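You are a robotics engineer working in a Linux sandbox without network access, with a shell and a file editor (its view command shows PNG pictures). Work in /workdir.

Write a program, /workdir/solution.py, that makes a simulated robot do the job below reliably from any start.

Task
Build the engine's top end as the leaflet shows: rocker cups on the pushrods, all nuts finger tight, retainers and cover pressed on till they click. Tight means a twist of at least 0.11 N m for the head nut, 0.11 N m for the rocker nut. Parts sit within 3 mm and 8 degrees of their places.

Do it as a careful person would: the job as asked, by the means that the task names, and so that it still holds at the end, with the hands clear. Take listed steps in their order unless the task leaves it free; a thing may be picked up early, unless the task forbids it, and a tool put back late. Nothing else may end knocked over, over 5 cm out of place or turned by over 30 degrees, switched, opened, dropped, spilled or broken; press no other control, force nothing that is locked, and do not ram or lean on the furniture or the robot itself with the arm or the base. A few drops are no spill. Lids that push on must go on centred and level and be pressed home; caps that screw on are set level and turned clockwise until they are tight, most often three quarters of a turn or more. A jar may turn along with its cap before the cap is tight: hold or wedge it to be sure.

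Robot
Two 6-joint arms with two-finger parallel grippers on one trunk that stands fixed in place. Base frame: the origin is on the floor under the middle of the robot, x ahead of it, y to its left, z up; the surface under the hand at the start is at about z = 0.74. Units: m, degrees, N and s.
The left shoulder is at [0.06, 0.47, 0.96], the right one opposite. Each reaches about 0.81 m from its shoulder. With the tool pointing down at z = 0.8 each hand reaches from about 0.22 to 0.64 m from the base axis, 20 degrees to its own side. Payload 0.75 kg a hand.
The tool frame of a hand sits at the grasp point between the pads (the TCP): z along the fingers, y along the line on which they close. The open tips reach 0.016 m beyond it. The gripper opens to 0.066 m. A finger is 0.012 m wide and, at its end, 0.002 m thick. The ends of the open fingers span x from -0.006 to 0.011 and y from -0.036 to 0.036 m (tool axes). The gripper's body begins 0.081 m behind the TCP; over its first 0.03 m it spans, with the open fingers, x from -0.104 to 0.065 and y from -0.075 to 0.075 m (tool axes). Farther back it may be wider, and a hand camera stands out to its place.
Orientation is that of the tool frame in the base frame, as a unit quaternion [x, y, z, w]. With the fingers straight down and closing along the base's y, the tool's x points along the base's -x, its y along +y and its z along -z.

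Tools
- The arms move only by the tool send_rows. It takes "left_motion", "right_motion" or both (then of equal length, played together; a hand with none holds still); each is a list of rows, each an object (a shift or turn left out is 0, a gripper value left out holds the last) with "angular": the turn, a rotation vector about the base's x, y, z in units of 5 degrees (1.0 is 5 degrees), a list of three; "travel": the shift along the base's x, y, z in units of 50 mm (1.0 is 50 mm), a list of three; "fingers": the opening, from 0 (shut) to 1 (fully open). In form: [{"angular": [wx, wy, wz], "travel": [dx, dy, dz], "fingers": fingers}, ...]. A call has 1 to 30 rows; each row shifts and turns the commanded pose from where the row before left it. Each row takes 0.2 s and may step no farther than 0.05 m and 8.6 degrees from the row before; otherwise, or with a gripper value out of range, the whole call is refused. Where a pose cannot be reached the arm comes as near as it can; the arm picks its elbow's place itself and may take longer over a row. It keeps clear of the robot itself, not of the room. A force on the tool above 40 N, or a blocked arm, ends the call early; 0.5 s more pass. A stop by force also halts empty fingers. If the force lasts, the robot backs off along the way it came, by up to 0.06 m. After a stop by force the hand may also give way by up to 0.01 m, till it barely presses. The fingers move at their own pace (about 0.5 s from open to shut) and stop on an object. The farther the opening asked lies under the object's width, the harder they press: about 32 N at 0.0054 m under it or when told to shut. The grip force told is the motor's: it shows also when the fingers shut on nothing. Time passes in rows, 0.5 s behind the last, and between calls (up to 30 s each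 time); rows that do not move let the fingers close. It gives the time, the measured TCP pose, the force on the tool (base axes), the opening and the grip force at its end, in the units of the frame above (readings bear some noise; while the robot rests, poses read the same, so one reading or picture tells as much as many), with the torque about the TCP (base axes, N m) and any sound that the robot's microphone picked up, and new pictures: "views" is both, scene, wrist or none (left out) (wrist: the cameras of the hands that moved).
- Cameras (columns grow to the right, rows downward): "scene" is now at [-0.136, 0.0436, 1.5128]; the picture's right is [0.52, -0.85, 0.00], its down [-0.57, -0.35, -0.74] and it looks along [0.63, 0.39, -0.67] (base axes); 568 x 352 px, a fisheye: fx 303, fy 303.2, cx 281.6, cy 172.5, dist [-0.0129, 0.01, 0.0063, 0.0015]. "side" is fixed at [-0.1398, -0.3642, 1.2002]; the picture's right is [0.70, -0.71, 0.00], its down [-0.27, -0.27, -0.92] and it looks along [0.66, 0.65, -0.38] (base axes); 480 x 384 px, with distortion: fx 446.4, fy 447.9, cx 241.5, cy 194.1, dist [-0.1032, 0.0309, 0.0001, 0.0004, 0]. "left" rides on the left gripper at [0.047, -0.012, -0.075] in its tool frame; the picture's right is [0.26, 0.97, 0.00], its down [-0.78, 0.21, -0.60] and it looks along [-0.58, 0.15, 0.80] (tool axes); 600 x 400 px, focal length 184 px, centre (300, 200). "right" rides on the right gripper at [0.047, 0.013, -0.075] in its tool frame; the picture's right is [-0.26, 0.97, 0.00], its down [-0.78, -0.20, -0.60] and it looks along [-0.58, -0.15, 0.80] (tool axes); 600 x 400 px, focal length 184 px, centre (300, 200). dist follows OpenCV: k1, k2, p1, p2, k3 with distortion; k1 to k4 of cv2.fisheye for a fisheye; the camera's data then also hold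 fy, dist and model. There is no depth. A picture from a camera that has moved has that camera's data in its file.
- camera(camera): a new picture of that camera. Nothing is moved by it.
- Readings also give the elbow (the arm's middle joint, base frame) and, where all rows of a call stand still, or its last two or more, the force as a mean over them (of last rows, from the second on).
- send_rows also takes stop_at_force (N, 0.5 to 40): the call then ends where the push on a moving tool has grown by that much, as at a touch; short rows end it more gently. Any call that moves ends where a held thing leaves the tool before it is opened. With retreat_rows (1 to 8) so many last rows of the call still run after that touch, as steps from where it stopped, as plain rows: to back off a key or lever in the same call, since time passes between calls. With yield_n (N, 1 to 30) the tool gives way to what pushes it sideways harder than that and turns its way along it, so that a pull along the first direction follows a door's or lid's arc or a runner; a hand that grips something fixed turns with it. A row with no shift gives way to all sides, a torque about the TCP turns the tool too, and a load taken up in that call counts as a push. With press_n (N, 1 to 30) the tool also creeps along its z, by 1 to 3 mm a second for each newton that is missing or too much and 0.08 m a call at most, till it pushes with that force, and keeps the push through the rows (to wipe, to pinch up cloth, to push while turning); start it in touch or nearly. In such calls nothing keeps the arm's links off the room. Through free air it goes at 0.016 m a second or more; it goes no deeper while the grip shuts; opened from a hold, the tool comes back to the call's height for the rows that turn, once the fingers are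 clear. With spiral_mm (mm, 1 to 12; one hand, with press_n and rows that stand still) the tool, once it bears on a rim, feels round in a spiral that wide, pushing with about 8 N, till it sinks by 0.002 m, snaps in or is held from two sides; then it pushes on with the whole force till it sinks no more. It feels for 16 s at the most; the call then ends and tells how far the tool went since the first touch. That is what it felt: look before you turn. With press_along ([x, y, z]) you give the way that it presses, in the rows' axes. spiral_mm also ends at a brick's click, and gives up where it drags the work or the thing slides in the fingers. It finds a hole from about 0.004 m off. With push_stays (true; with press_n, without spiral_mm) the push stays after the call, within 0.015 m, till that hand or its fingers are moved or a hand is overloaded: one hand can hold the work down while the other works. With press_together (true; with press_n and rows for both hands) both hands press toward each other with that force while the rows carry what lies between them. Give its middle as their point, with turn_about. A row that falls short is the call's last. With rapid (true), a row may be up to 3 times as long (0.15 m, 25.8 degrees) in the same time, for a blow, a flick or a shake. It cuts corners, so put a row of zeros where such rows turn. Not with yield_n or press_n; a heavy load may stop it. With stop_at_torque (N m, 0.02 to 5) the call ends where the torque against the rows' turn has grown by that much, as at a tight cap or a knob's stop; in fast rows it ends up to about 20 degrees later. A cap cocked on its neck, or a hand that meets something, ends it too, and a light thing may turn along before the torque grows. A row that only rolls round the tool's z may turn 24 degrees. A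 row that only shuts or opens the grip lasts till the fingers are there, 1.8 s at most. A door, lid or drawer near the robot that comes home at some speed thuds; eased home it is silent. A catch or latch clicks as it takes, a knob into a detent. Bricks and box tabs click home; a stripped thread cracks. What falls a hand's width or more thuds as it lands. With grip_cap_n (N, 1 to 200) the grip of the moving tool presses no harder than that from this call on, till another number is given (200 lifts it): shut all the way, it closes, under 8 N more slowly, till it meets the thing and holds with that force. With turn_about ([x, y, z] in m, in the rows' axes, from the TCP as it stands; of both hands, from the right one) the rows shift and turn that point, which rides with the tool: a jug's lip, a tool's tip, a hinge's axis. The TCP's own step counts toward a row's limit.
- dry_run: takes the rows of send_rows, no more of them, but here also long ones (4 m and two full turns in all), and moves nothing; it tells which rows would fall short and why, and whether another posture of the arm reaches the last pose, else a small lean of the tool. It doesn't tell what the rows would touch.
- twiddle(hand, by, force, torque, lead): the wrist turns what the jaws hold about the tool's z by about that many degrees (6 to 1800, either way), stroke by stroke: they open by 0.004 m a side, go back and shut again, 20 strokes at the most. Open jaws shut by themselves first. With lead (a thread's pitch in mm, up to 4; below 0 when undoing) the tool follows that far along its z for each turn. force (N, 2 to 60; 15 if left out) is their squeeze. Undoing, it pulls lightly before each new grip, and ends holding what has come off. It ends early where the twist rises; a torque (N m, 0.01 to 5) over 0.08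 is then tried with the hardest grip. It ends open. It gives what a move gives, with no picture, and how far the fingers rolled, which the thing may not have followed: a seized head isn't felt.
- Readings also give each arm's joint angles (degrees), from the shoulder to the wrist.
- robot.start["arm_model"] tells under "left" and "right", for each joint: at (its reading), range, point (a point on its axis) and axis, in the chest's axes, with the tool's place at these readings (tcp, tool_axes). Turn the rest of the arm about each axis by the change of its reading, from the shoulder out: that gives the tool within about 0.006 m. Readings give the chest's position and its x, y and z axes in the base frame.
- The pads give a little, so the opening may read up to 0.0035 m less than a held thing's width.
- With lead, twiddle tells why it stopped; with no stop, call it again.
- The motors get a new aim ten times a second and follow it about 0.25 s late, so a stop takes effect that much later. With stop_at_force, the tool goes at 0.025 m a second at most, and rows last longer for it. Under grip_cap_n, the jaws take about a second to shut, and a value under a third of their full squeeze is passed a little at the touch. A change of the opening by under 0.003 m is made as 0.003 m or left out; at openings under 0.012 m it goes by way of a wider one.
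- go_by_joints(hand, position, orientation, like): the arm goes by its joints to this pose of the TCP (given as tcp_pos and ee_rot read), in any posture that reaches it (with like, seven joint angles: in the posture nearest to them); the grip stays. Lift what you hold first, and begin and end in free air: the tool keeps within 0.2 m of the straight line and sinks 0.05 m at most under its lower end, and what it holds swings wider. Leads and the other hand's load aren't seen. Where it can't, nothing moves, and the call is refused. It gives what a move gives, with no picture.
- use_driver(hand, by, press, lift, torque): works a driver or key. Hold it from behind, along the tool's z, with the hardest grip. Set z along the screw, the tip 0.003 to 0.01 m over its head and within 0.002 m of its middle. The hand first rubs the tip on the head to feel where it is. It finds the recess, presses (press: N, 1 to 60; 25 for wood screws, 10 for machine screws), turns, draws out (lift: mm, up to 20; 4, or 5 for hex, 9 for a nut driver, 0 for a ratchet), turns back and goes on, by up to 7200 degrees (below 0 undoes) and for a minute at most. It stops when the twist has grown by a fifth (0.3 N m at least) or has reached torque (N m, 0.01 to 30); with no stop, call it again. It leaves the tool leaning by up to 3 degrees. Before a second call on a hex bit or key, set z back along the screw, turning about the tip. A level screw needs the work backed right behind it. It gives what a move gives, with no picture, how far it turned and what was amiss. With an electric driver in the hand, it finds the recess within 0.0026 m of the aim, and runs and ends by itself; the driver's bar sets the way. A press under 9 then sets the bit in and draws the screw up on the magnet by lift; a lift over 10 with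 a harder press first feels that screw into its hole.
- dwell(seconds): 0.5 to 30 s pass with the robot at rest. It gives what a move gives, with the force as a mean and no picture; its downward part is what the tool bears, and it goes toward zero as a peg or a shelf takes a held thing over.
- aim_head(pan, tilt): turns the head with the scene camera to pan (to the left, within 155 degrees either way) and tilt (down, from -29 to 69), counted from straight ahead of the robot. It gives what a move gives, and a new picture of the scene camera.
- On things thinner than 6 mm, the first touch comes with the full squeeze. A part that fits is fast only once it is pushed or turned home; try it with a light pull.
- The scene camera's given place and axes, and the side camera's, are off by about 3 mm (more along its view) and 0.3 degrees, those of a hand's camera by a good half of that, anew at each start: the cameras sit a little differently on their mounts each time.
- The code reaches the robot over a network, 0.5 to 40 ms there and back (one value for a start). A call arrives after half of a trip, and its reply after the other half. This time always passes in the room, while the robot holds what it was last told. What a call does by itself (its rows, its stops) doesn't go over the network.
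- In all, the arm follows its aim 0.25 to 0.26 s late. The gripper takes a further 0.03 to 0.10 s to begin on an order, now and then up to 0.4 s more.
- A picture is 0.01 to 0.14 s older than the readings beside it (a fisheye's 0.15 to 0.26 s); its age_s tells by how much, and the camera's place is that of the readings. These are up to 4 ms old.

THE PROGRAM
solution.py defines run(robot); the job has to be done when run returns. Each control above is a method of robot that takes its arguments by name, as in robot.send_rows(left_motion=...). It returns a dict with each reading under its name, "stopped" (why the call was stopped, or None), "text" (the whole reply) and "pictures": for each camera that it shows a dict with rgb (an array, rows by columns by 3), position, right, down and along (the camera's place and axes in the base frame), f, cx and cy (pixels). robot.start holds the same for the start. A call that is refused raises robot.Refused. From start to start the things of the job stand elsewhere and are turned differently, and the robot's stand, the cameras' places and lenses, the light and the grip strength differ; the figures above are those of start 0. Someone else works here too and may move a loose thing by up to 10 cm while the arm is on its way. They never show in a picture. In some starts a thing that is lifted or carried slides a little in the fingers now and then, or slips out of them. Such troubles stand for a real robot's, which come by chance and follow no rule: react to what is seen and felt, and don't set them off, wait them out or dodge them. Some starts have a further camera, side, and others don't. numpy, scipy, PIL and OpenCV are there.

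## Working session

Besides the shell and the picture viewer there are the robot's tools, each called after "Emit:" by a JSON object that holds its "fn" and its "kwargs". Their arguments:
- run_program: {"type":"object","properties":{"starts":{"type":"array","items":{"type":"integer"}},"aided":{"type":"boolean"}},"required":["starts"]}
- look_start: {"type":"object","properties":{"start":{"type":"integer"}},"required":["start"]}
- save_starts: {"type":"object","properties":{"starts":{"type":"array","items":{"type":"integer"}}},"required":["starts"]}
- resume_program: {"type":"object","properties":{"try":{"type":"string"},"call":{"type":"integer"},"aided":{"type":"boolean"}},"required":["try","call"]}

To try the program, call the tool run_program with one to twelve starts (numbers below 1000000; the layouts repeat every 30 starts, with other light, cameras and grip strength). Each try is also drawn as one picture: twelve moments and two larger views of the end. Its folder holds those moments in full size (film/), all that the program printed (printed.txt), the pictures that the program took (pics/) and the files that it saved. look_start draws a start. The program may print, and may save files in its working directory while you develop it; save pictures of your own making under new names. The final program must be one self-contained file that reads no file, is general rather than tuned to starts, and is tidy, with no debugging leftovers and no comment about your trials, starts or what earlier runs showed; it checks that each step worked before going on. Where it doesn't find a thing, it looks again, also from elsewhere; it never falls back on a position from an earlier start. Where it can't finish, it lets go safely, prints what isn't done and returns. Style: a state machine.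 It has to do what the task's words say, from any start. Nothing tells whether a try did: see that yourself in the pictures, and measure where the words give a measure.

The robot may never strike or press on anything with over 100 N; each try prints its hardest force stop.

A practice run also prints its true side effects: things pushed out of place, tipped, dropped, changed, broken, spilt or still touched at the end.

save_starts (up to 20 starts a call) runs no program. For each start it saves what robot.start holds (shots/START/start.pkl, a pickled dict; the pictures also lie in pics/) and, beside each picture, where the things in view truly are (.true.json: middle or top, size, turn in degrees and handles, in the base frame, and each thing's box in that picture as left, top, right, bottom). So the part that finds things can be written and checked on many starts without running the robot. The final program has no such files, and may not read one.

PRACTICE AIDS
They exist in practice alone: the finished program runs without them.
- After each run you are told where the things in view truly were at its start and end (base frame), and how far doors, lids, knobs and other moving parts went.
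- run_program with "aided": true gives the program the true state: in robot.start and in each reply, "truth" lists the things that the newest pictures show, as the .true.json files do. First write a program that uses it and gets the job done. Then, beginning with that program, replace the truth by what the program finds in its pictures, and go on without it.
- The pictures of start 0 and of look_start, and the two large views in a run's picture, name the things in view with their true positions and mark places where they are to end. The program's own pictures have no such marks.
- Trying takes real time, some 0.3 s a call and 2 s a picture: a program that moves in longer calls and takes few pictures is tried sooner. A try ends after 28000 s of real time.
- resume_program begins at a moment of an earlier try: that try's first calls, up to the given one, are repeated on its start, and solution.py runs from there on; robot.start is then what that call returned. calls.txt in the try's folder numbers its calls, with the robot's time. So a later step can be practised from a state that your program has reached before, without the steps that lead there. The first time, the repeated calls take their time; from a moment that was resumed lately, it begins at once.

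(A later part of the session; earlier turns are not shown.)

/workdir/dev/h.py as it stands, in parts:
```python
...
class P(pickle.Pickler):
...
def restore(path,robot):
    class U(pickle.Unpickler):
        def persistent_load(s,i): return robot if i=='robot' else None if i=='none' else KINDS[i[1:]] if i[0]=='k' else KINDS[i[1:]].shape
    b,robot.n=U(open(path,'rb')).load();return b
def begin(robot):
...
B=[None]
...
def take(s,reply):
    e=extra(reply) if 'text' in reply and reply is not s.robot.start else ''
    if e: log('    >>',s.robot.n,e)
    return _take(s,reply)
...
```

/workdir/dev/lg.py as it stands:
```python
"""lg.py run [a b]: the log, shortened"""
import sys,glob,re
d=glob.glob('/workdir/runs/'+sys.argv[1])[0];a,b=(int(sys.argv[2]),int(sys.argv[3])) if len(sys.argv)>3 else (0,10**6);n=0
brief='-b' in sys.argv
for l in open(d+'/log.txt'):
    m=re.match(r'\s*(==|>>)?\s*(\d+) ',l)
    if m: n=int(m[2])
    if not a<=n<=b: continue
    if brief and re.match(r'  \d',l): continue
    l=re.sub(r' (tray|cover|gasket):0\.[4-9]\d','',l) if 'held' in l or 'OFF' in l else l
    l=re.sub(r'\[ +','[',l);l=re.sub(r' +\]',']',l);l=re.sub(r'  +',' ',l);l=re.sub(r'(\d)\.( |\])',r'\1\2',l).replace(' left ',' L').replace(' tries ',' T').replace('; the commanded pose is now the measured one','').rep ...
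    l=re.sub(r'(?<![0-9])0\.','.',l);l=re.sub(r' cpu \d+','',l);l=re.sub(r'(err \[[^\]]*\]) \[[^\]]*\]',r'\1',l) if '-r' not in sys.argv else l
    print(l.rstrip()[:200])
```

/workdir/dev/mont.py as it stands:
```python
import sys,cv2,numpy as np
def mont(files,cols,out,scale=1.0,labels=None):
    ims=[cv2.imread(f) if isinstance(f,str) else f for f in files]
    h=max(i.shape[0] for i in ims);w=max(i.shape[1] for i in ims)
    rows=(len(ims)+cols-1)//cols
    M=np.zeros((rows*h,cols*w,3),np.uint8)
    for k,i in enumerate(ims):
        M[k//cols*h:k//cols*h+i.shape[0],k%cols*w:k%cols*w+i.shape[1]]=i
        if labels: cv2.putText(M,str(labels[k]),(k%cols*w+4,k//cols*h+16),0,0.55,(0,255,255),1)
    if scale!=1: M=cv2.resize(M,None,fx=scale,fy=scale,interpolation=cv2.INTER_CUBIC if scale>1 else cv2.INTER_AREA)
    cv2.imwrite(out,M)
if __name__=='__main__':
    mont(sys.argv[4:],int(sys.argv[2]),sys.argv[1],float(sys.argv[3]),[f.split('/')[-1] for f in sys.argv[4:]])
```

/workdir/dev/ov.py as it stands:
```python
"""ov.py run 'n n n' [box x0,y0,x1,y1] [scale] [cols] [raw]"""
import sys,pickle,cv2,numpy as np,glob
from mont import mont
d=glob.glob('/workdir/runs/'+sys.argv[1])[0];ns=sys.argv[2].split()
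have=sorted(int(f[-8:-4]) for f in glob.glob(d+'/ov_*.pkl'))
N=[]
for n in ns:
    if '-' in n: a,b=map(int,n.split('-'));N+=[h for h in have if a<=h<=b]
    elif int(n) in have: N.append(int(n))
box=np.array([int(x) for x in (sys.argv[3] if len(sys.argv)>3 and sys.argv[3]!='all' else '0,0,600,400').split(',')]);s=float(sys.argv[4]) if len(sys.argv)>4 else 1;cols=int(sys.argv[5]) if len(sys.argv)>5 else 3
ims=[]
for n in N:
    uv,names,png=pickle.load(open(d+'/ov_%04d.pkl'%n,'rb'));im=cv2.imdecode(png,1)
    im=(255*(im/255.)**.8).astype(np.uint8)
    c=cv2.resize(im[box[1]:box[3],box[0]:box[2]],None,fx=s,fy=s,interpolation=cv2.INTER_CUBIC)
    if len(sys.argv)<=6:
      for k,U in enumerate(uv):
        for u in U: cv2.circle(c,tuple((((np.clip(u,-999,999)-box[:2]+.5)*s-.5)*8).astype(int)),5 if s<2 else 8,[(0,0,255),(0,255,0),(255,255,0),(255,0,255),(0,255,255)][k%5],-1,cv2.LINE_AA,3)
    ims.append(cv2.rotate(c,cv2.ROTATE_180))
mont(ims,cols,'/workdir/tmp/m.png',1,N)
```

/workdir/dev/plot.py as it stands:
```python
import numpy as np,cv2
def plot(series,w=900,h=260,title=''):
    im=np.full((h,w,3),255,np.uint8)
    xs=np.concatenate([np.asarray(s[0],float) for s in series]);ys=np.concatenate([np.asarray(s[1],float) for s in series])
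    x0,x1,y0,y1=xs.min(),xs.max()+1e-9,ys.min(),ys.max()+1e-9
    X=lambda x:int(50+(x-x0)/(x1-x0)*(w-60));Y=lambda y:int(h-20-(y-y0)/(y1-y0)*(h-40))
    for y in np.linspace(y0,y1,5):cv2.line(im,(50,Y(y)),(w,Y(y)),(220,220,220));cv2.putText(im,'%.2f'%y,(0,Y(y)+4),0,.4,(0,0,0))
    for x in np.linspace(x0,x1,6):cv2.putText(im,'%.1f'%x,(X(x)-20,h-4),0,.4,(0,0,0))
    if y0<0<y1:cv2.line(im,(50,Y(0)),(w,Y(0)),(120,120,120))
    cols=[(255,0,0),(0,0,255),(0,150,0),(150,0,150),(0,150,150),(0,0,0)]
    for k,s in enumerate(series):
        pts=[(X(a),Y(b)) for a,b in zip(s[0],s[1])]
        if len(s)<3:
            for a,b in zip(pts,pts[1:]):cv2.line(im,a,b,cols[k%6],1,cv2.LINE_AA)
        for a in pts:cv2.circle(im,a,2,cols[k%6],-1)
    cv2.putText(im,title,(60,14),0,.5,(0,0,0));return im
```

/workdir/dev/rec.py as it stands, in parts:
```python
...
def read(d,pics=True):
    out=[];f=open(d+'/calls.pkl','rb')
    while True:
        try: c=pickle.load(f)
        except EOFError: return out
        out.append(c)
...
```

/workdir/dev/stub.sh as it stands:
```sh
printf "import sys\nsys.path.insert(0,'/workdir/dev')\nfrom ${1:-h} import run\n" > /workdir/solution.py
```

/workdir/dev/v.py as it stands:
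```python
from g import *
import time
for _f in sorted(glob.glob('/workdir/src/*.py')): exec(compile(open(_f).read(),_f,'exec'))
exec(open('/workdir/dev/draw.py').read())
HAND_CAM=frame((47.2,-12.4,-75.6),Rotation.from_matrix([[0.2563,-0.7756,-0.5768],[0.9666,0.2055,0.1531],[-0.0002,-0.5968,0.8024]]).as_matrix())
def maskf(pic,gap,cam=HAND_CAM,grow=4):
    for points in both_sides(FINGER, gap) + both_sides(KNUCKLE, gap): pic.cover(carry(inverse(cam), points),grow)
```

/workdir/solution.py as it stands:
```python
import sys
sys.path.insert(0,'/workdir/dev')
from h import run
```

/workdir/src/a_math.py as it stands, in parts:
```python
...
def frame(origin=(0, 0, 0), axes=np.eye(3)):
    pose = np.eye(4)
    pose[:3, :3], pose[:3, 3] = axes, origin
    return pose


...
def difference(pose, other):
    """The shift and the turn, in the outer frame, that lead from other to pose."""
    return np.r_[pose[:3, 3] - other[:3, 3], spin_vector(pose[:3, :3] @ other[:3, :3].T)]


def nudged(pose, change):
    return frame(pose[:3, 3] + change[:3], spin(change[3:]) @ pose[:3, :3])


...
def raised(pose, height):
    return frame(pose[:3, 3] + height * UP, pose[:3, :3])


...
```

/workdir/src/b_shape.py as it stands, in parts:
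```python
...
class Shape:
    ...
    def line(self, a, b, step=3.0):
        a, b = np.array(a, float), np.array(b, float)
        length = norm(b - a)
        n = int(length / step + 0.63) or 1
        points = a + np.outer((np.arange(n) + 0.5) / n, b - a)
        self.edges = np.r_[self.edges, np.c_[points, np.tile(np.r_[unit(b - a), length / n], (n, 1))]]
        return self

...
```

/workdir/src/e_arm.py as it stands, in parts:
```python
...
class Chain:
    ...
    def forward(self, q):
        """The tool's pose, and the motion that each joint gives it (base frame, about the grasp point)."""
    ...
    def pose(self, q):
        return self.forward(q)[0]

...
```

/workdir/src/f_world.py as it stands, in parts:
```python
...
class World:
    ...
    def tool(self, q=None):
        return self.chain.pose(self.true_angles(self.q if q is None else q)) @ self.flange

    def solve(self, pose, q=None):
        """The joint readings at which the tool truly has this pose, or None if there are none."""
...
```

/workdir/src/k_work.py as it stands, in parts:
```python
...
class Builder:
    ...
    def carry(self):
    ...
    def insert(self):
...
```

```bash
cd /workdir; python3 dev/lg.py 030_start1 339 430 | cut -c1-200
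```

```text
== 339 press retainer L9 T1
 >> 343 heard: snap
== 344 release retainer L9 T1
 345 t847 fingers F[0 0 -2] gap 28.8/0N
 346 t849 line err [-1.1 .7 -1] F[0 0 -1] gap 28.8/0N block:.80 head:.67 retaine:.78 OFF [.3 .4 .4] [.2 -.4 -40.3]
== 346 check retainer L9 T1
== 346 next retainer L8 T1
== 346 approach retainer L8 T0
 347 t855 travel err [-.3 .2 2.2] F[1 0 1] gap 32.0/0N tray:.75 retaine:.79
 grip yaw -48 tilt 0 rake 0 [45 51 58 1 72 -2] [442.6 71.6 751.7] [.2 -.2 -116]
== 347 grasp retainer L8 T0
 348 t857 line err [.4 -.5 1.7] F[0 0 1] gap 32.0/0N tray:.80 retaine:.79
 349 t858 line err [-.1 -.1 1.1] F[0 0 2] gap 32.0/0N tray:.80 retaine:.77
 350 t860 fingers F[0 0 6] gap 18.4/33N
== 350 lift retainer L8 T0
 351 t862 line err [-.8 .6 -.4] F[-1 0 -2] gap 18.4/33N retaine:.61 held [3.4 0 19.8] 0
== 351 carry retainer L8 T0
 352 t868 travel err [1 .5 .9] F[2 0 1] gap 18.4/33N block:.73 head:.65 retaine:.55 held [3.5 0 19.7] 0 OFF [-.6 .9 32.7] [.3 -0 -.4]
== 352 insert retainer L8 T0
 353 t870 line err [.3 -.1 .3] F[1 0 2] gap 18.4/33N block:.75 head:.65 retaine:.61 held [3.5 0 19.7] 1 OFF [0 .2 12.9] [.6 -.2 -.4]
 354 t872 line err [-.2 0 3.9] F[-5 1 4] gap 18.4/33N block:.75 head:.64 retaine:.67 held [3.5 0 19.7] 1 OFF [-.1 -.1 8.8] [.4 -.1 -.4]
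 355 t874 line err [.5 -.2 4.6] F[-7 2 8] gap 18.4/33N block:.74 head:.64 retaine:.66 held [3.6 -0 19.6] 1 OFF [.1 .5 8.4] [0 .1 -.4]
 >> 356 the Ltool went since the first touch: [-.0002, .0003, -.0078] | heard: snap | stopped in row 10 (left hand): it sank and bears again, or is held from two sides
 358 t880 look F[-1 0 -1] gap 18.4/33N block:.74 head:.67 retaine:.63 held [3.6 0 19.7] 1 OFF [-.2 -0 .6] [-.2 -0 -.4]
 359 t881 line err [0 .1 .6] F[-6 3 2] gap 18.4/33N block:.74 head:.67 retaine:.63 held [3.6 0 19.7] 1 OFF [-.2 0 .5] [-.2 -0 -.4]
== 359 press retainer L8 T0
== 359 release retainer L8 T0
 360 t883 fingers F[-1 0 -1] gap 28.4/0N
 361 t885 line err [-1 -.5 -.7] F[0 0 -2] gap 28.4/0N block:.77 head:.72 retaine:.79 OFF [-0 -.1 1.2] [-.5 -.8 -.4]
== 361 check retainer L8 T0
== 361 next retainer L7 T0
== 361 approach pushrod L7 T0
 362 t891 travel err [-.2 1.9 -.8] F[-5 6 -1] gap 19.6/0N tray:.66 pushrod:.68
 grip yaw -48 tilt 32 rake 0 [47 56 35 0 57 0] [519.1 -44 752.1] [.1 -.3 -116.1]
== 362 grasp pushrod L7 T0
 363 t893 line err [-.2 .3 -1] F[1 -1 1] gap 19.6/0N tray:.72 pushrod:.76
 364 t896 line err [.2 -.3 -.6] F[1 -1 1] gap 19.6/0N tray:.74 pushrod:.89
 365 t897 fingers F[2 -1 7] gap 4.4/33N
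== 365 lift pushrod L7 T0
 366 t900 line err [.4 -.3 3.5] F[0 0 -1] gap 4.4/33N pushrod:.65 held [55.3 -.3 84.3] 33
== 366 carry pushrod L7 T0
 368 t908 travel err [-0 -1.8 -2.5] F[1 0 1] gap 4.4/33N block:.58 head:.65 pushrod:.59 held [55.3 -.4 84.3] 33 OFF [1.9 -.1 92.6] [-.2 -.1 -110]
== 368 insert pushrod L7 T0
 369 t911 line err [2 -.4 -1.6] F[0 0 1] gap 4.4/33N block:.60 head:.66 pushrod:.65 held [53.6 -.1 85.3] 32 OFF [.6 2 74.5] [.2 -.1 -109.8]
 370 t912 line err [.8 .1 -1.1] F[4 0 0] gap 4.4/33N block:.59 head:.65 pushrod:.67 held [53.6 -.2 85.3] 32 OFF [0 .9 75.1] [.2 0 -109.8]
 371 t914 line err [-.9 .2 -.1] F[5 0 0] gap 4.4/33N block:.57 head:.65 pushrod:.66 held [53.6 -.1 85.4] 32 OFF [-0 -.8 76.1] [.1 0 -109.8]
 372 t915 line err [.9 -.1 .6] F[-4 0 0] gap 4.4/33N block:.58 head:.65 pushrod:.62 held [53.7 -.1 85.4] 32 OFF [.1 1.8 76.8] [.5 .5 -109.7]
 373 t917 line err [-.7 .8 .2] F[5 0 0] gap 4.4/33N block:.61 head:.66 pushrod:.68 held [53.6 -.1 85.4] 32 OFF [-1 -.1 76.5] [.1 .5 -109.7]
 374 t918 line err [3 -.7 6.3] F[-4 1 6] gap 4.4/32N block:.59 head:.65 pushrod:.47 held [53.6 -.2 85.3] 32 OFF [.4 3.9 74.9] [.3 .7 -109.8]
 375 t920 line err [1.6 -2.6 7] F[2 1 19] gap 4.4/33N block:.58 head:.67 pushrod:.53 held [53.7 -.3 85.4] 32 OFF [3.2 2 74] [.6 -.1 -109.6]
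 >> 376 the Ltool went since the first touch: [.0011, .0042, -.01] | stopped in row 10 (left hand): it sank and bears again, or is held from two sides
 SLIP [-.8 .1 -2.1] [-0 8.6 0] [11.4 .1 -11.1]
 378 t933 look F[0 0 -1] gap 4.8/34N block:.60 head:.64 pushrod:.67 held [67.2 -.4 72.6] 42
 379 t935 line err [.8 -.2 8] F[-6 1 7] gap 4.8/33N block:.59 head:.61 pushrod:.61 held [67.2 -.3 72.4] 42 OFF [.1 1.2 63.9] [.3 .3 -109.8]
 380 t938 line err [.1 -3.2 6.3] F[0 0 7] gap 4.8/33N block:.59 head:.60 pushrod:.33 held [67.2 -.3 72.4] 42 OFF [4.4 .6 58.1] [1 -.2 -109.9]
 381 t940 line err [.4 -1.3 1.2] F[0 0 3] gap 4.8/32N block:.59 head:.60 pushrod:.35 held [67.2 -.3 72.4] 42 OFF [1 .7 47.4] [-0 .3 -109.8]
 SLIP [-1.9 -.4 2.8] [-.8 33.3 .4] [26.8 1 -46.1]
 382 t941 line err [2.3 -.1 2.1] F[-5 1 0] gap 4.8/33N block:.58 head:.58 pushrod:.70 held [94.2 .6 25.1] 76
!! insert: a pose is out of reach
== 382 recover pushrod L7 T1
 384 t944 line err [1.5 .3 2.3] F[0 0 -2] gap 4.8/33N block:.58 head:.64 pushrod:.69 held [94.2 .6 25] 76
== 384 carry pushrod L7 T1
 SLIP [.7 0 4.2] [-.4 -24.6 2] [-18.4 3.4 41.1]
 385 t949 travel err [.6 .5 1] F[2 0 1] gap 4.8/34N head:.62 pushrod:.74 held [75.5 4 66.4] 52
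== 385 insert pushrod L7 T1
 386 t952 line err [-.9 -1.4 2.3] F[4 0 0] gap 4.8/33N block:.59 head:.61 pushrod:.66 held [75.1 3.6 64.2] 53 OFF [2.4 -1.5 78.5] [0 -.5 -90.2]
 387 t954 line err [2.8 1.7 2.2] F[-5 -1 0] gap 4.8/33N block:.58 head:.59 pushrod:.65 held [75.3 3.6 64] 53 OFF [-1.2 3.2 78.3] [.4 -.1 -90.1]
 388 t955 line err [1.2 1.2 .3] F[0 0 3] gap 4.8/33N block:.62 head:.59 pushrod:.62 held [75.5 3.7 64] 53 OFF [-.7 .9 76.3] [0 -.4 -90.2]
 389 t957 line err [.2 1.3 -1.2] F[4 0 0] gap 4.8/33N block:.61 head:.59 pushrod:.63 held [75.7 3.7 63.9] 54 OFF [-1 -.4 74.9] [-.3 -.3 -90.5]
 390 t958 line err [1.4 .5 1.2] F[0 0 -2] gap 4.8/33N block:.62 head:.60 pushrod:.63 held [75.7 3.8 63.9] 54 OFF [-.7 1.8 77.4] [-0 .4 -90.8]
 391 t960 line err [-1.1 .8 -.5] F[2 1 1] gap 4.8/33N block:.64 head:.58 pushrod:.68 held [75.7 3.8 63.9] 54 OFF [-1.7 -1.5 69] [-.7 .3 -90.1]
 392 t962 line err [-1.6 .5 -.1] F[-1 1 2] gap 4.8/33N block:.56 head:.59 pushrod:.62 held [75.7 3.7 64] 54 OFF [-1.8 -2.8 56.9] [-1.2 .1 -89.9]
 393 t964 line err [-2.5 -4.5 5.6] F[-4 -2 8] gap 4.8/33N block:.61 head:.56 pushrod:.44 held [75.7 3.7 64] 54 OFF [4 -3.8 50.4] [-.9 -.5 -90.1]
 394 t966 line err [-2.1 -1 -.6] F[-3 0 2] gap 4.8/33N block:.52 head:.57 pushrod:.58 held [75.7 3.7 64] 54 OFF [.7 -3.8 42] [-1 -.7 -90]
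 SLIP [-1.7 -0 -2.4] [-1.4 -.1 1.7] [-2 3.8 -2.4]
 395 t968 line err [-2.4 -.3 -.8] F[-8 -1 1] gap 4.8/33N block:.52 head:.56 pushrod:.79 held [73.1 7.6 62.3] 53 OFF [1.6 -.4 44.6] [1.4 -.3 -90.1]
 396 t969 line err [-.6 .2 .3] F[-6 1 -1] gap 4.8/33N block:.49 head:.58 pushrod:.66 held [73.3 7.8 61.9] 53 OFF [-.6 -.9 42.8] [-.4 0 -89.9]
 397 t971 line err [-.5 .1 .2] F[-7 0 1] gap 4.8/32N block:.51 head:.57 pushrod:.64 held [73.1 7.9 61.9] 53 OFF [-.5 -.8 42.9] [-.4 0 -90.1]
 398 t972 line err [-.4 -.1 .4] F[-7 0 0] gap 4.8/33N block:.50 head:.58 pushrod:.69 held [72.9 7.9 61.7] 54 OFF [-.4 -.7 43.2] [-.4 .2 -90]
 399 t974 line err [-.5 -0 .4] F[-6 0 2] gap 4.8/33N block:.50 head:.57 pushrod:.66 held [72.9 7.9 61.6] 54 OFF [-1.1 -.9 43] [-.8 .4 -90.4]
 400 t975 line err [-1.3 -.5 -.1] F[0 0 3] gap 4.8/33N block:.51 head:.56 pushrod:.47 held [73 8 61.5] 54 OFF [-.9 -1.5 34.9] [-.9 .6 -90.2]
 401 t978 line err [-2.3 -.2 -.1] F[-1 0 3] gap 4.8/32N block:.52 head:.54 pushrod:.49 held [72.8 7.9 61.4] 54 OFF [-1 -2.8 23.1] [-.9 .3 -90.5]
 SLIP [7.1 .1 4.3] [-.3 6 .3] [13.1 .9 -3.6]
 402 t980 line err [-3.2 .6 -.5] F[-5 1 4] gap 4.4/32N block:.43 head:.53 pushrod:.73 held [86 8.8 57.7] 60 OFF [-12.1 -.4 2.3] [-3.6 6.5 -90.8]
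 SLIP [.9 .1 .7] [-.5 3.6 .8] [4.2 1.8 -4.9]
 403 t982 line err [-3 1.6 .7] F[-9 0 2] gap 4.4/33N block:.45 head:.46 pushrod:.70 held [90.2 10.7 52.7] 64 OFF [-7.2 -.3 -1.6] [-1.5 3.7 -90.9]
== 403 release pushrod L7 T1
 404 t984 fingers F[-1 -2 0] gap 15.2/0N
 405 t986 line err [-.4 1.4 -.1] F[0 0 -2] gap 15.2/0N block:.41 head:.57 pushrod:.29 OFF [-7.2 -.3 -1.6] [-1.5 3.7 -90.9]
== 405 check pushrod L7 T1
 406 t990 travel err [-.8 1.4 .6] F[1 1 1] gap 15.2/0N block:.57 head:.69 pushrod:.51 OFF [-6.9 -.5 -2.2] [2.4 -1 -90.9]
!! check: the pushrod is not home
== 406 recover pushrod L7 T2
 408 t992 fingers F[0 1 -1] gap 20.4/0N
 409 t994 line err [-.7 -.1 1.9] F[2 0 -1] gap 20.4/0N block:.57 head:.69 pushrod:.26 OFF [-6.9 -.5 -2.2] [2.4 -1 -90.9]
== 409 approach pushrod L7 T2
 410 t1001 travel err [-.3 0 -.6] F[1 0 0] gap 20.4/0N block:.69 head:.67 pushrod:.16 OFF [-6.9 -.4 -2.2] [2.4 -1 -90.9]
 grip yaw 0 tilt 0 rake 0 [13 18 89 1 73 13] [481.1 362.4 784.3] [-1.7 3.3 178.4]
== 410 search pushrod L7 T2
 nearby .08 [520.8 444 740] [-0 0 178.4]
 411 t1003 travel err [.3 -.3 -.5] F[4 -2 0] gap 66.0/0N block:.72 head:.68 pushrod:.19 OFF [-6.9 -.4 -2.2] [2.4 -1 -90.9]
 nearby .00
 412 t1008 travel err [-1.1 .5 .7] F[-3 0 0] gap 66.0/0N block:.63 head:.69 pushrod:.44 OFF [-6.9 -.4 -2.2] [2.4 -1 -90.9]
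 nearby .56 [503.1 442.7 739.9] [-0 0 178.4]
== 412 approach pushrod L7 T3
 413 t1013 travel err [0 1.2 -1.4] F[0 0 2] gap 20.0/0N block:.49 cover:.80 head:.65 pushrod:.20
 grip yaw 0 tilt 0 rake 0 [3 23 91 1 67 3] [503.2 442.9 740] [-0 -0 178.5]
== 413 search pushrod L7 T3
 nearby .31 [441.6 425.5 740] [0 0 178.4]
 414 t1016 travel err [-2.1 -.5 -.6] F[4 0 -1] gap 66.0/0N block:.67 cover:.79 head:.60 pushrod:.20
 nearby .17 [625.8 456.6 740] [0 0 178.5]
 415 t1022 travel err [-1.2 -.6 -1] F[0 1 1] gap 66.0/0N block:.60 cover:.81 head:.70 pushrod:.62
 nearby .62 [501.8 441.4 740] [-0 0 178.4]
== 415 approach pushrod L7 T4
 416 t1027 travel err [.7 .3 1] F[0 0 2] gap 20.4/0N block:.52 cover:.81 head:.65 pushrod:.29
 grip yaw 0 tilt 0 rake 0 [3 22 91 1 67 3] [501.9 441.4 740] [0 -0 178.4]
== 416 search pushrod L7 T4
 nearby .29 [503.2 440.2 740] [0 0 178.4]
 417 t1030 travel err [.1 .7 .2] F[4 0 -1] gap 66.0/0N block:.70 cover:.80 head:.61 pushrod:.21
 nearby .17 [621.8 456.4 740] [0 0 178.4]
 418 t1035 travel err [.5 .8 -.7] F[-3 0 0] gap 66.0/0N block:.58 cover:.82 head:.69 pushrod:.62
 nearby .61 [501.8 441.7 740] [-0 -0 178.4]
== 418 approach pushrod L7 T5
 419 t1040 travel err [1.1 -.1 -.8] F[0 -1 2] gap 20.4/0N block:.53 cover:.80 head:.63 pushrod:.26
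 grip yaw 0 tilt 0 rake 0 [3 23 91 1 67 3] [501.8 441.7 740] [0 -0 178.4]
== 419 search pushrod L7 T5
 nearby .27 [503.3 440.3 740] [-0 0 178.4]
 420 t1042 travel err [2.3 -0 -.6] F[4 0 -2] gap 65.6/0N block:.73 cover:.81 head:.60 pushrod:.22
 nearby .20 [624.4 456.3 740] [-0 0 178.4]
 421 t1048 travel err [-1.4 -.4 -1.2] F[1 1 1] gap 65.6/0N block:.56 cover:.81 head:.68 pushrod:.59
 nearby .58 [502.4 441.3 740] [-0 0 178.4]
== 421 approach pushrod L7 T6
 422 t1054 travel err [-.7 -.6 -1] F[0 0 2] gap 20.0/0N block:.57 cover:.87 head:.65 pushrod:.27
 grip yaw -12 tilt 0 rake 0 [3 23 91 1 67 -9] [502.5 441.3 740.1] [-0 0 178.4]
== 422 search pushrod L7 T6
== 422 give_up pushrod L7 T7
== 422 finish pushrod L7 T7
 423 t1058 travel err [-1.5 -.4 .7] F[2 0 1] gap 20.0/0N
== 423 report pushrod L7 T7
!! Not done: pushrod, pushrod, rocker, rocker, rocker nut, rocker nut, cover
```

```bash
cd /workdir/dev; python3 ov.py 030_start1 "368 369 373 374 375 378 379 380" 270,0,390,110 3 4; cp ../tmp/m.png ../tmp/m1.png;  python3 ov.py 030_start1 "378 379 380 381 382 384" 200,0,420,270 2 3
```

```text
(no output)
```

View /workdir/tmp/m1.png

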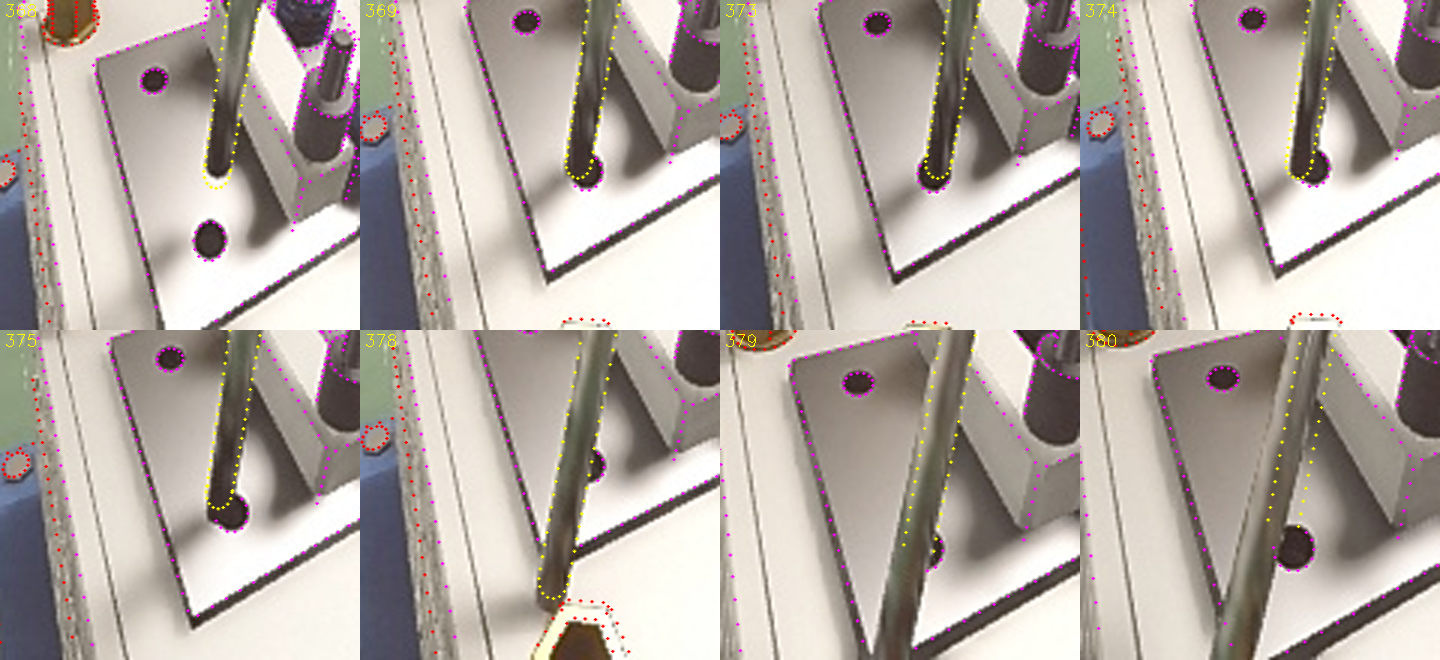

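View /workdir/tmp/m.png

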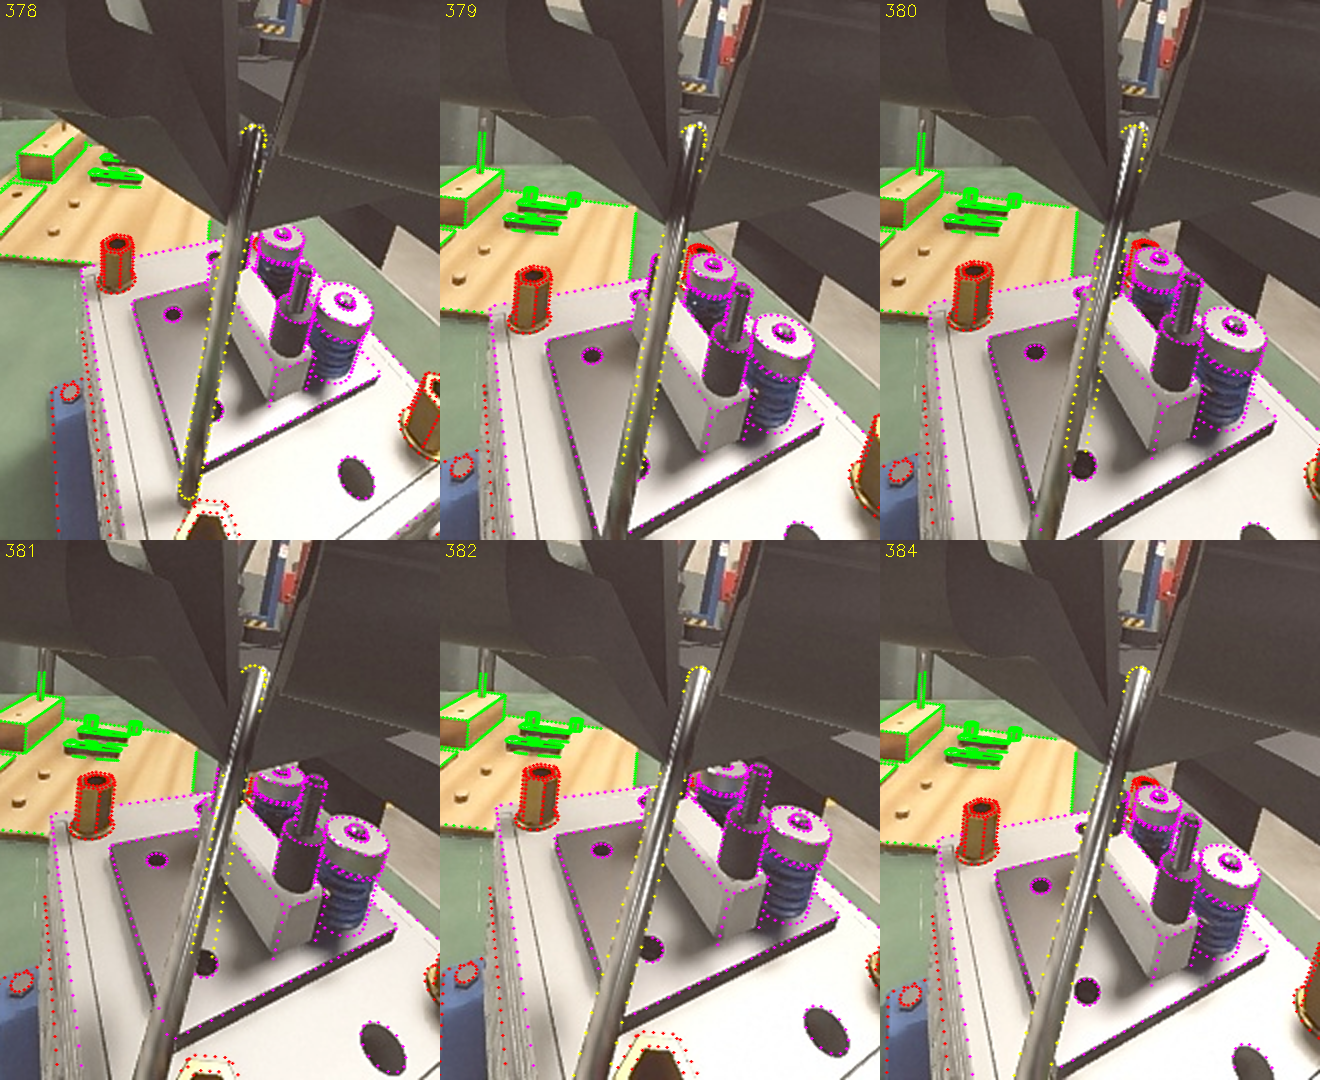

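```bash
cd /workdir; cat > dev/x15.py <<'E'
from h import *
def run(robot):
    b=begin(robot);B[0]=b;hand,arm,w,job=b.hand,b.arm,b.world,b.job
    rng=np.random.default_rng(0)
    def go(h,d=(0,0),step=3.0):
        goal=frame(np.r_[d,0])@b.aim(h);q=arm.q.copy()
        hand.line(goal,step,job.thing.pose[:3,3],still=ST[0])
        e=carry(w.tool(),job.thing.pose[:3,3])-carry(goal,job.thing.pose[:3,3])
        return e
    ST=[0.7]
    for st in (0.7,2.0):
      ST[0]=st
      for name,seq in (('inplace',(95,95,95,87)),('glide',(101,97,94,91,88)),('glide2',(100,95,90))):
        E=[]
        for i in range(8):
            go(108,rng.normal(size=2)*1.5)
            E.append([go(h) for h in seq])
        E=np.array(E);print(st,name,'lat rms',np.sqrt((E[:,:,:2]**2).sum(2).mean(0)),'max',norm(E[:,:,:2],axis=2).max(0),'z',E[:,:,2].mean(0),E[:,:,2].std(0))
    print(arm.stiction.terms/DEG)
E
sh dev/stub.sh x15; grep -n " 90[78]\.[0-9]" runs/030_start1/calls.txt
```

```text
367:367 907.0 s send_rows
368:368 908.3 s send_rows
```

Emit:
{"fn": "resume_program", "kwargs": {"try": "030_start1", "call": 368}}

```text
start 1: the program ran to its end; ended at 1300 s after 240 calls; force stops 0; side effects: wj pushrod is still touched; picture: runs/031_start1/film.png
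truly, at the start (base frame, m): copper head gasket middle [0.357, 0.589, 0.755], turned -86.0 degrees; cylinder head middle [0.526, 0.541, 0.784], turned -101.0 degrees; valve spring middle [0.522, 0.093, 0.761], turned -116.0 degrees; engine pushrod middle [0.523, -0.041, 0.805], turned -116.0 degrees; rocker arm middle [0.448, 0.007, 0.757], turned -116.0 degrees; valve spring middle [0.5, 0.049, 0.761], turned -116.0 degrees; engine pushrod middle [0.499, -0.09, 0.805], turned -116.0 degrees; rocker arm middle [0.429, -0.034, 0.757], turned -116.0 degrees; head nut middle [0.414, 0.146, 0.761], turned -116.0 degrees; head nut middle [0.389, 0.094, 0.761], turned -116.0 degrees; head nut middle [0.363, 0.042, 0.761], turned -116.0 degrees; head nut middle [0.338, -0.01, 0.761], turned -116.0 degrees; spring retainer middle [0.468, 0.12, 0.754], turned -116.0 degrees; rocker nut middle [0.436, -0.084, 0.757], turned -116.0 degrees; spring retainer middle [0.446, 0.075, 0.754], turned -116.0 degrees; rocker nut middle [0.382, -0.057, 0.757], turned -116.0 degrees
truly, at the end (base frame, m): cylinder head middle [0.451, 0.339, 0.868], turned -90.0 degrees; valve spring middle [0.431, 0.36, 0.871], turned -86.0 degrees; engine pushrod middle [0.48, 0.358, 0.928], turned 151.0 degrees; rocker arm middle [0.448, 0.007, 0.757], turned -116.0 degrees; valve spring middle [0.43, 0.319, 0.871], turned -62.0 degrees; engine pushrod middle [0.499, -0.09, 0.805], turned -116.0 degrees; rocker arm middle [0.428, -0.033, 0.757], turned -116.0 degrees; head nut middle [0.412, 0.394, 0.865], turned -91.0 degrees; head nut middle [0.498, 0.286, 0.865], turned -92.0 degrees; head nut middle [0.412, 0.286, 0.865], turned -111.0 degrees; head nut middle [0.498, 0.394, 0.865], turned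 -89.0 degrees; spring retainer middle [0.431, 0.361, 0.886], turned -132.0 degrees; rocker nut middle [0.435, -0.083, 0.757], turned -116.0 degrees; spring retainer middle [0.431, 0.319, 0.886], turned -93.0 degrees; rocker nut middle [0.381, -0.057, 0.757], turned -116.0 degrees; valve cover middle [0.515, 0.755, 0.785], turned -121.0 degrees
resumed /workdir/runs/030_start1/ck_0368_908.30.pkl
0.7 inplace lat rms [1.02 0.9  1.2  0.82] max [1.76 1.4  2.03 1.21] z [-0.16  0.07  0.14  0.1 ] [0.98 0.58 1.   1.17]
0.7 glide lat rms [0.96 1.   0.86 0.61 0.83] max [2.09 1.56 1.18 1.04 1.4 ] z [-0.13  0.1  -0.06 -0.2  -0.52] [1.13 0.51 0.55 0.48 0.74]
0.7 glide2 lat rms [0.95 1.03 1.14] max [1.76 1.74 1.95] z [-0.46  0.04  0.15] [1.04 0.81 1.21]
2.0 inplace lat rms [1.37 0.88 0.65 0.81] max [2.02 1.66 1.46 1.27] z [ 0.42  0.36 -0.21 -0.16] [0.86 0.67 0.63 1.14]
2.0 glide lat rms [0.82 0.47 1.05 1.26 0.77] max [1.11 0.74 2.14 2.73 1.31] z [ 0.22 -0.02  0.63 -1.1   0.06] [0.95 0.59 0.84 1.46 0.84]
2.0 glide2 lat rms [1.06 0.67 0.86] max [1.7  0.9  1.42] z [ 0.05 -0.51  0.1 ] [0.95 0.83 1.16]
[[ 0.42  0.    0.    0.08  0.    0.  ]
 [ 0.47 -1.01 -0.41  0.31  0.54  0.08]
 [-0.72 -0.34 -0.11  0.29  0.15  0.01]
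 [ 0.24 -0.67 -2.34  0.31  0.21 -0.1 ]
 [ 0.28 -0.08 -0.52  0.27  0.27  0.07]
 [ 0.42  0.    0.    0.41  0.    0.  ]]
```

```bash
cd /workdir/dev; cat > t15.py <<'E'
from h import *
import sys
from plot import plot
d=glob.glob('/workdir/runs/'+sys.argv[1])[0];c=read(d)
class R: n=0;start=None
b=restore(c[1][2],R);arm=b.arm;aim=arm.chain.pose(arm.aim);A=[]
for n,k,r in c[2:]:
    q0=arm.q.copy();R.start=r;arm.take(r)
    for row in k['left_motion']: aim=nudged(aim,np.r_[np.array(row.get('travel',[0,0,0]))*50,np.array(row.get('angular',[0,0,0]))*5*DEG])
    q=arm.q.copy()
    for _ in range(6):
        p,m=arm.chain.forward(q);q=q+np.linalg.solve(m,difference(aim,p))
    A.append(np.r_[(arm.q-q0)/DEG,(q-arm.q)/DEG,arm.q/DEG])
A=np.array(A);ims=[]
for j in (0,1,2,4):
    ims.append(plot([(np.clip(A[:,j],-1.5,1.5),A[:,6+j],1)],title='j%d lead vs move'%j,w=700))
    s=abs(A[:,j])>.15
    ims.append(plot([(A[s,12+j],A[s,6+j],1)],title='j%d lead vs q'%j,w=700))
cv2.imwrite('/workdir/tmp/m.png',np.vstack([np.hstack(ims[i:i+2]) for i in range(0,8,2)]))
E
python3 t15.py 031_start1; rm -f log.txt
```

```text
(no output)
```

View /workdir/tmp/m.png

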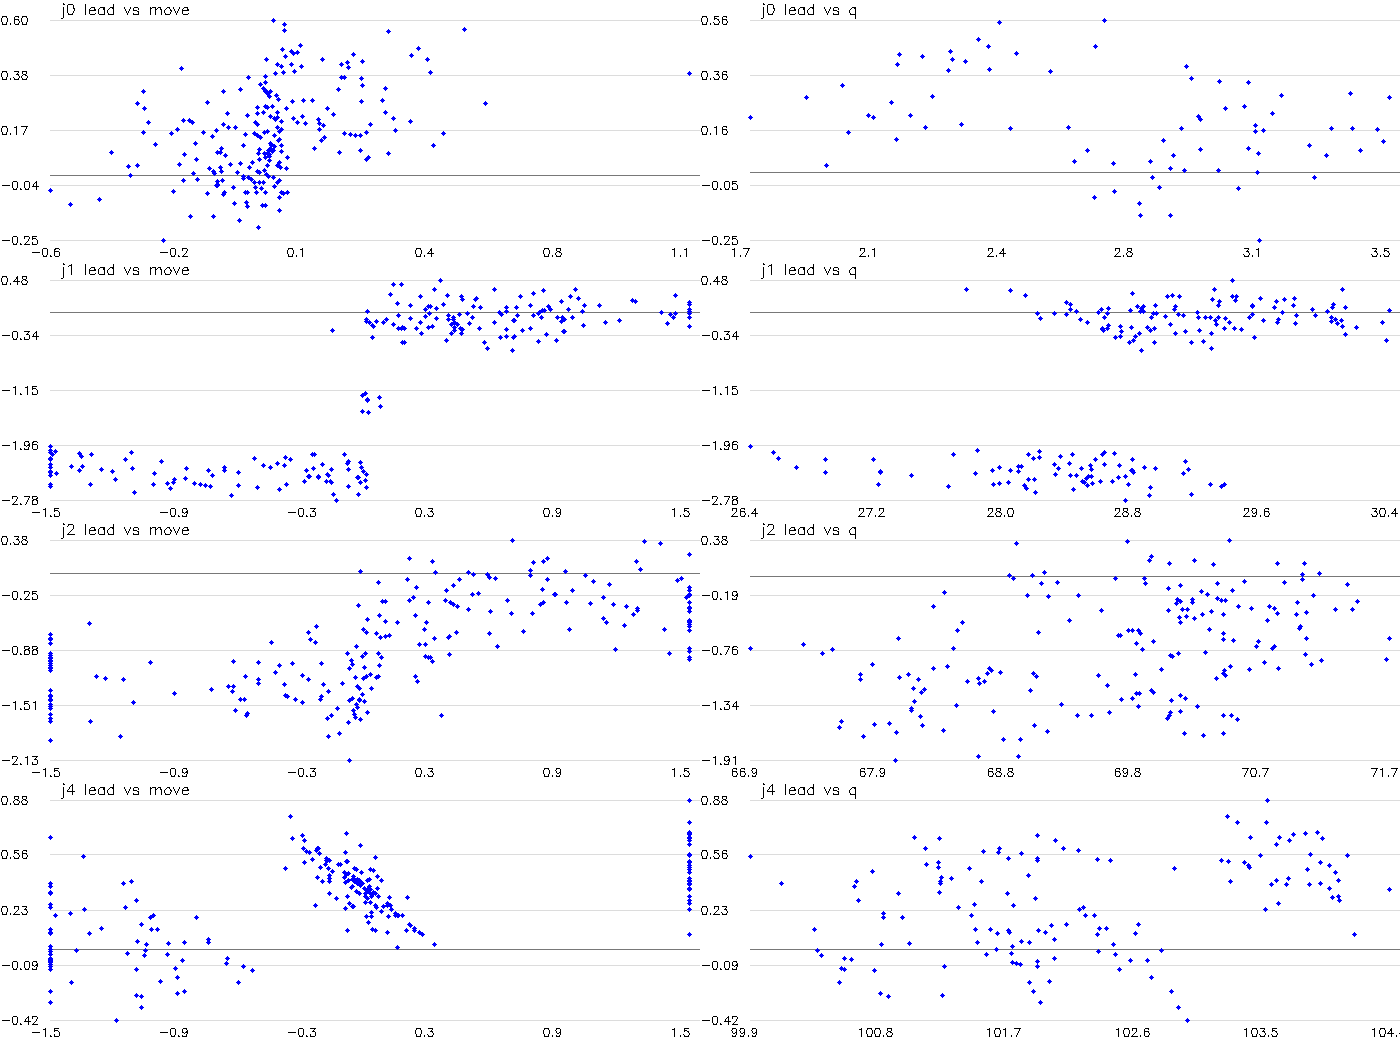

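```bash
cd /workdir/dev; cat >> t15.py <<'E'
ims=[];n=np.arange(len(A))
for j in (0,1,2,3,4,5):
    p,m=A[:,j]>(.1 if j<3 else .5),A[:,j]<-(.1 if j<3 else .5);z=~p&~m
    ims.append(plot([(n[s],A[s,6+j]+(2 if j==1 and s is m else 0),1) for s in (p,m,z&(j!=1)) if s.any()],title='j%d lead vs call'%j,w=1400,h=190))
cv2.imwrite('/workdir/tmp/m.png',np.vstack(ims))
E
python3 t15.py 031_start1; rm -f log.txt
```

```text
(no output)
```

View /workdir/tmp/m.png

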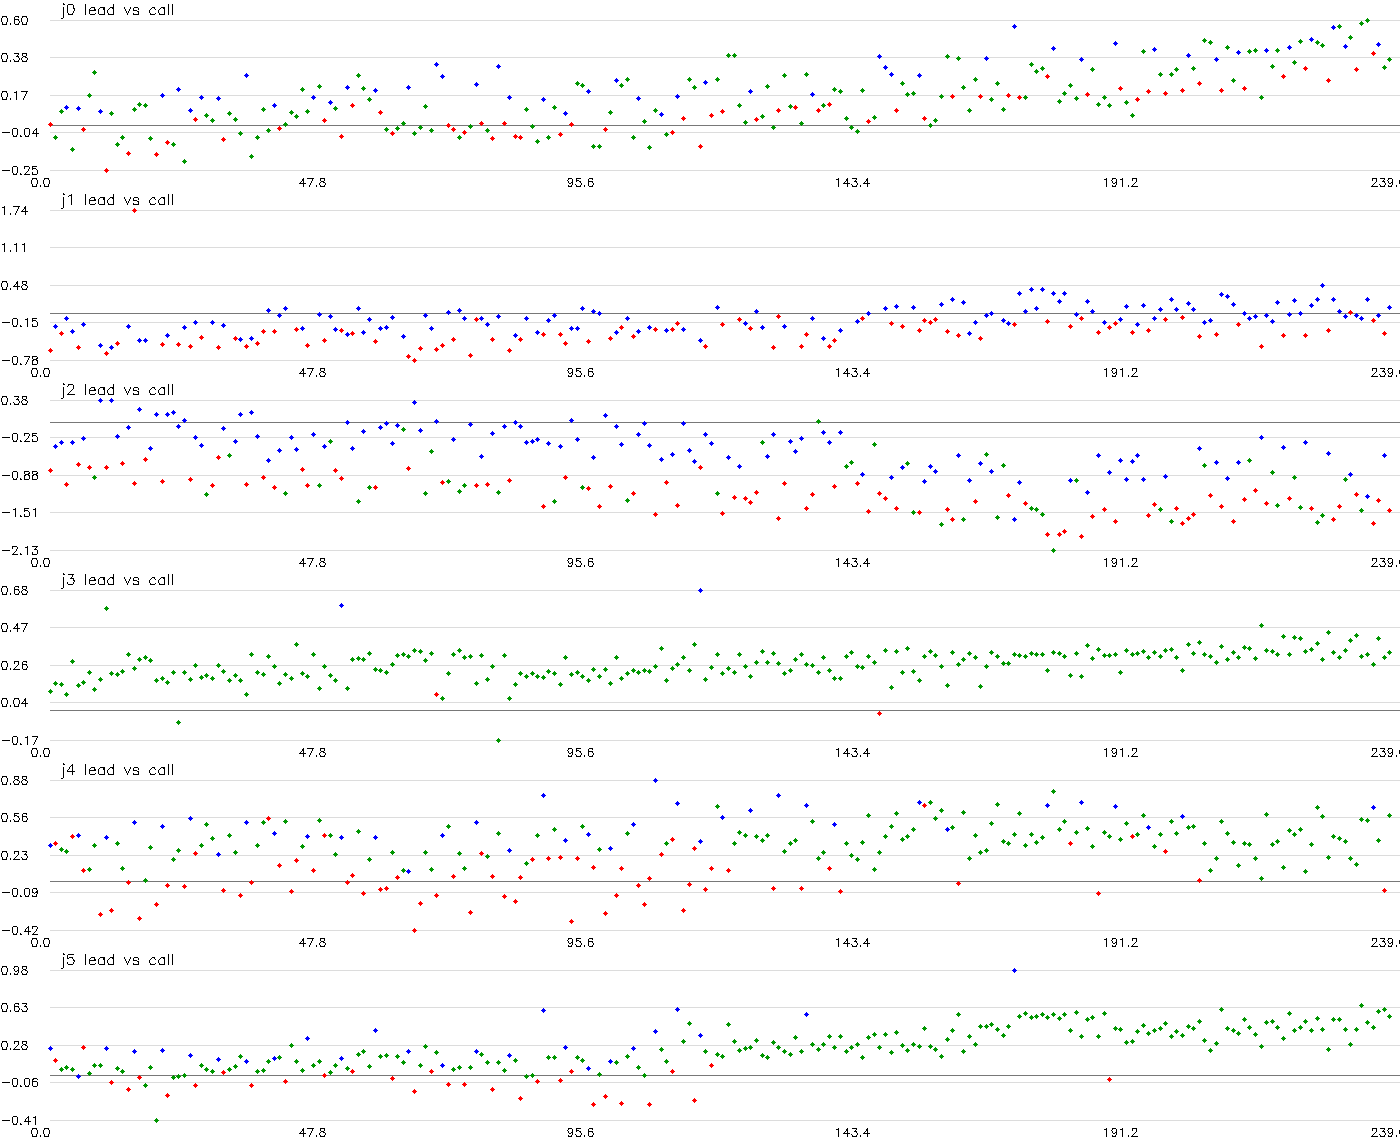

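```bash
cd /workdir; cat > dev/x16.py <<'E'
from h import *
def run(robot):
    b=begin(robot);B[0]=b;hand,arm,w,job=b.hand,b.arm,b.world,b.job;R=b.robot
    def rows(r,**k): arm.take(R.send_rows(left_motion=r,views='none',**k))
    def joints(p): arm.take(R.go_by_joints(hand='left',position=(p[:3,3]/1000).tolist(),orientation=Rotation.from_matrix(p[:3,:3]).as_quat().tolist(),like=np.insert(np.degrees(arm.q),2,0.0).tolist()))
    def test(name,f,n=10):
        Q=[];t=arm.reply['t']
        for i in range(n): f();Q.append(arm.q.copy())
        Q=np.array(Q[1:]);P=np.array([carry(arm.chain.pose(q),(0,0,15)) for q in Q])
        print(name,'q std',Q.std(0)/DEG,'p std',P.std(0),'diff',np.diff(P,axis=0).std(0)/1.41,'t %.1f'%((arm.reply['t']-t)/n))
    up=lambda d:{'travel':[0,0,d/50]}
    test('still',lambda:rows([{}]*3),6)
    test('tiny',lambda:rows([up(.01),up(-.01),{}]),6)
    test('1row',lambda:(rows([up(25)]),rows([up(-25)])))
    test('1row+',lambda:(rows([up(25),{}]),rows([up(-25),{},{},{}])))
    test('5row',lambda:(rows([up(25),{}]),rows([up(-5)]*5+[{}])))
    test('25row',lambda:(rows([up(25),{}]),rows([up(-1)]*25+[{}])))
    test('odd',lambda:(rows([up(25),{}]),rows([up(-25/7)]*7+[{}])))
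    p=arm.chain.pose(arm.aim)
    test('joints',lambda:(joints(raised(p,25)),joints(p)))
E
sh dev/stub.sh x16
```

```text
(no output)
```

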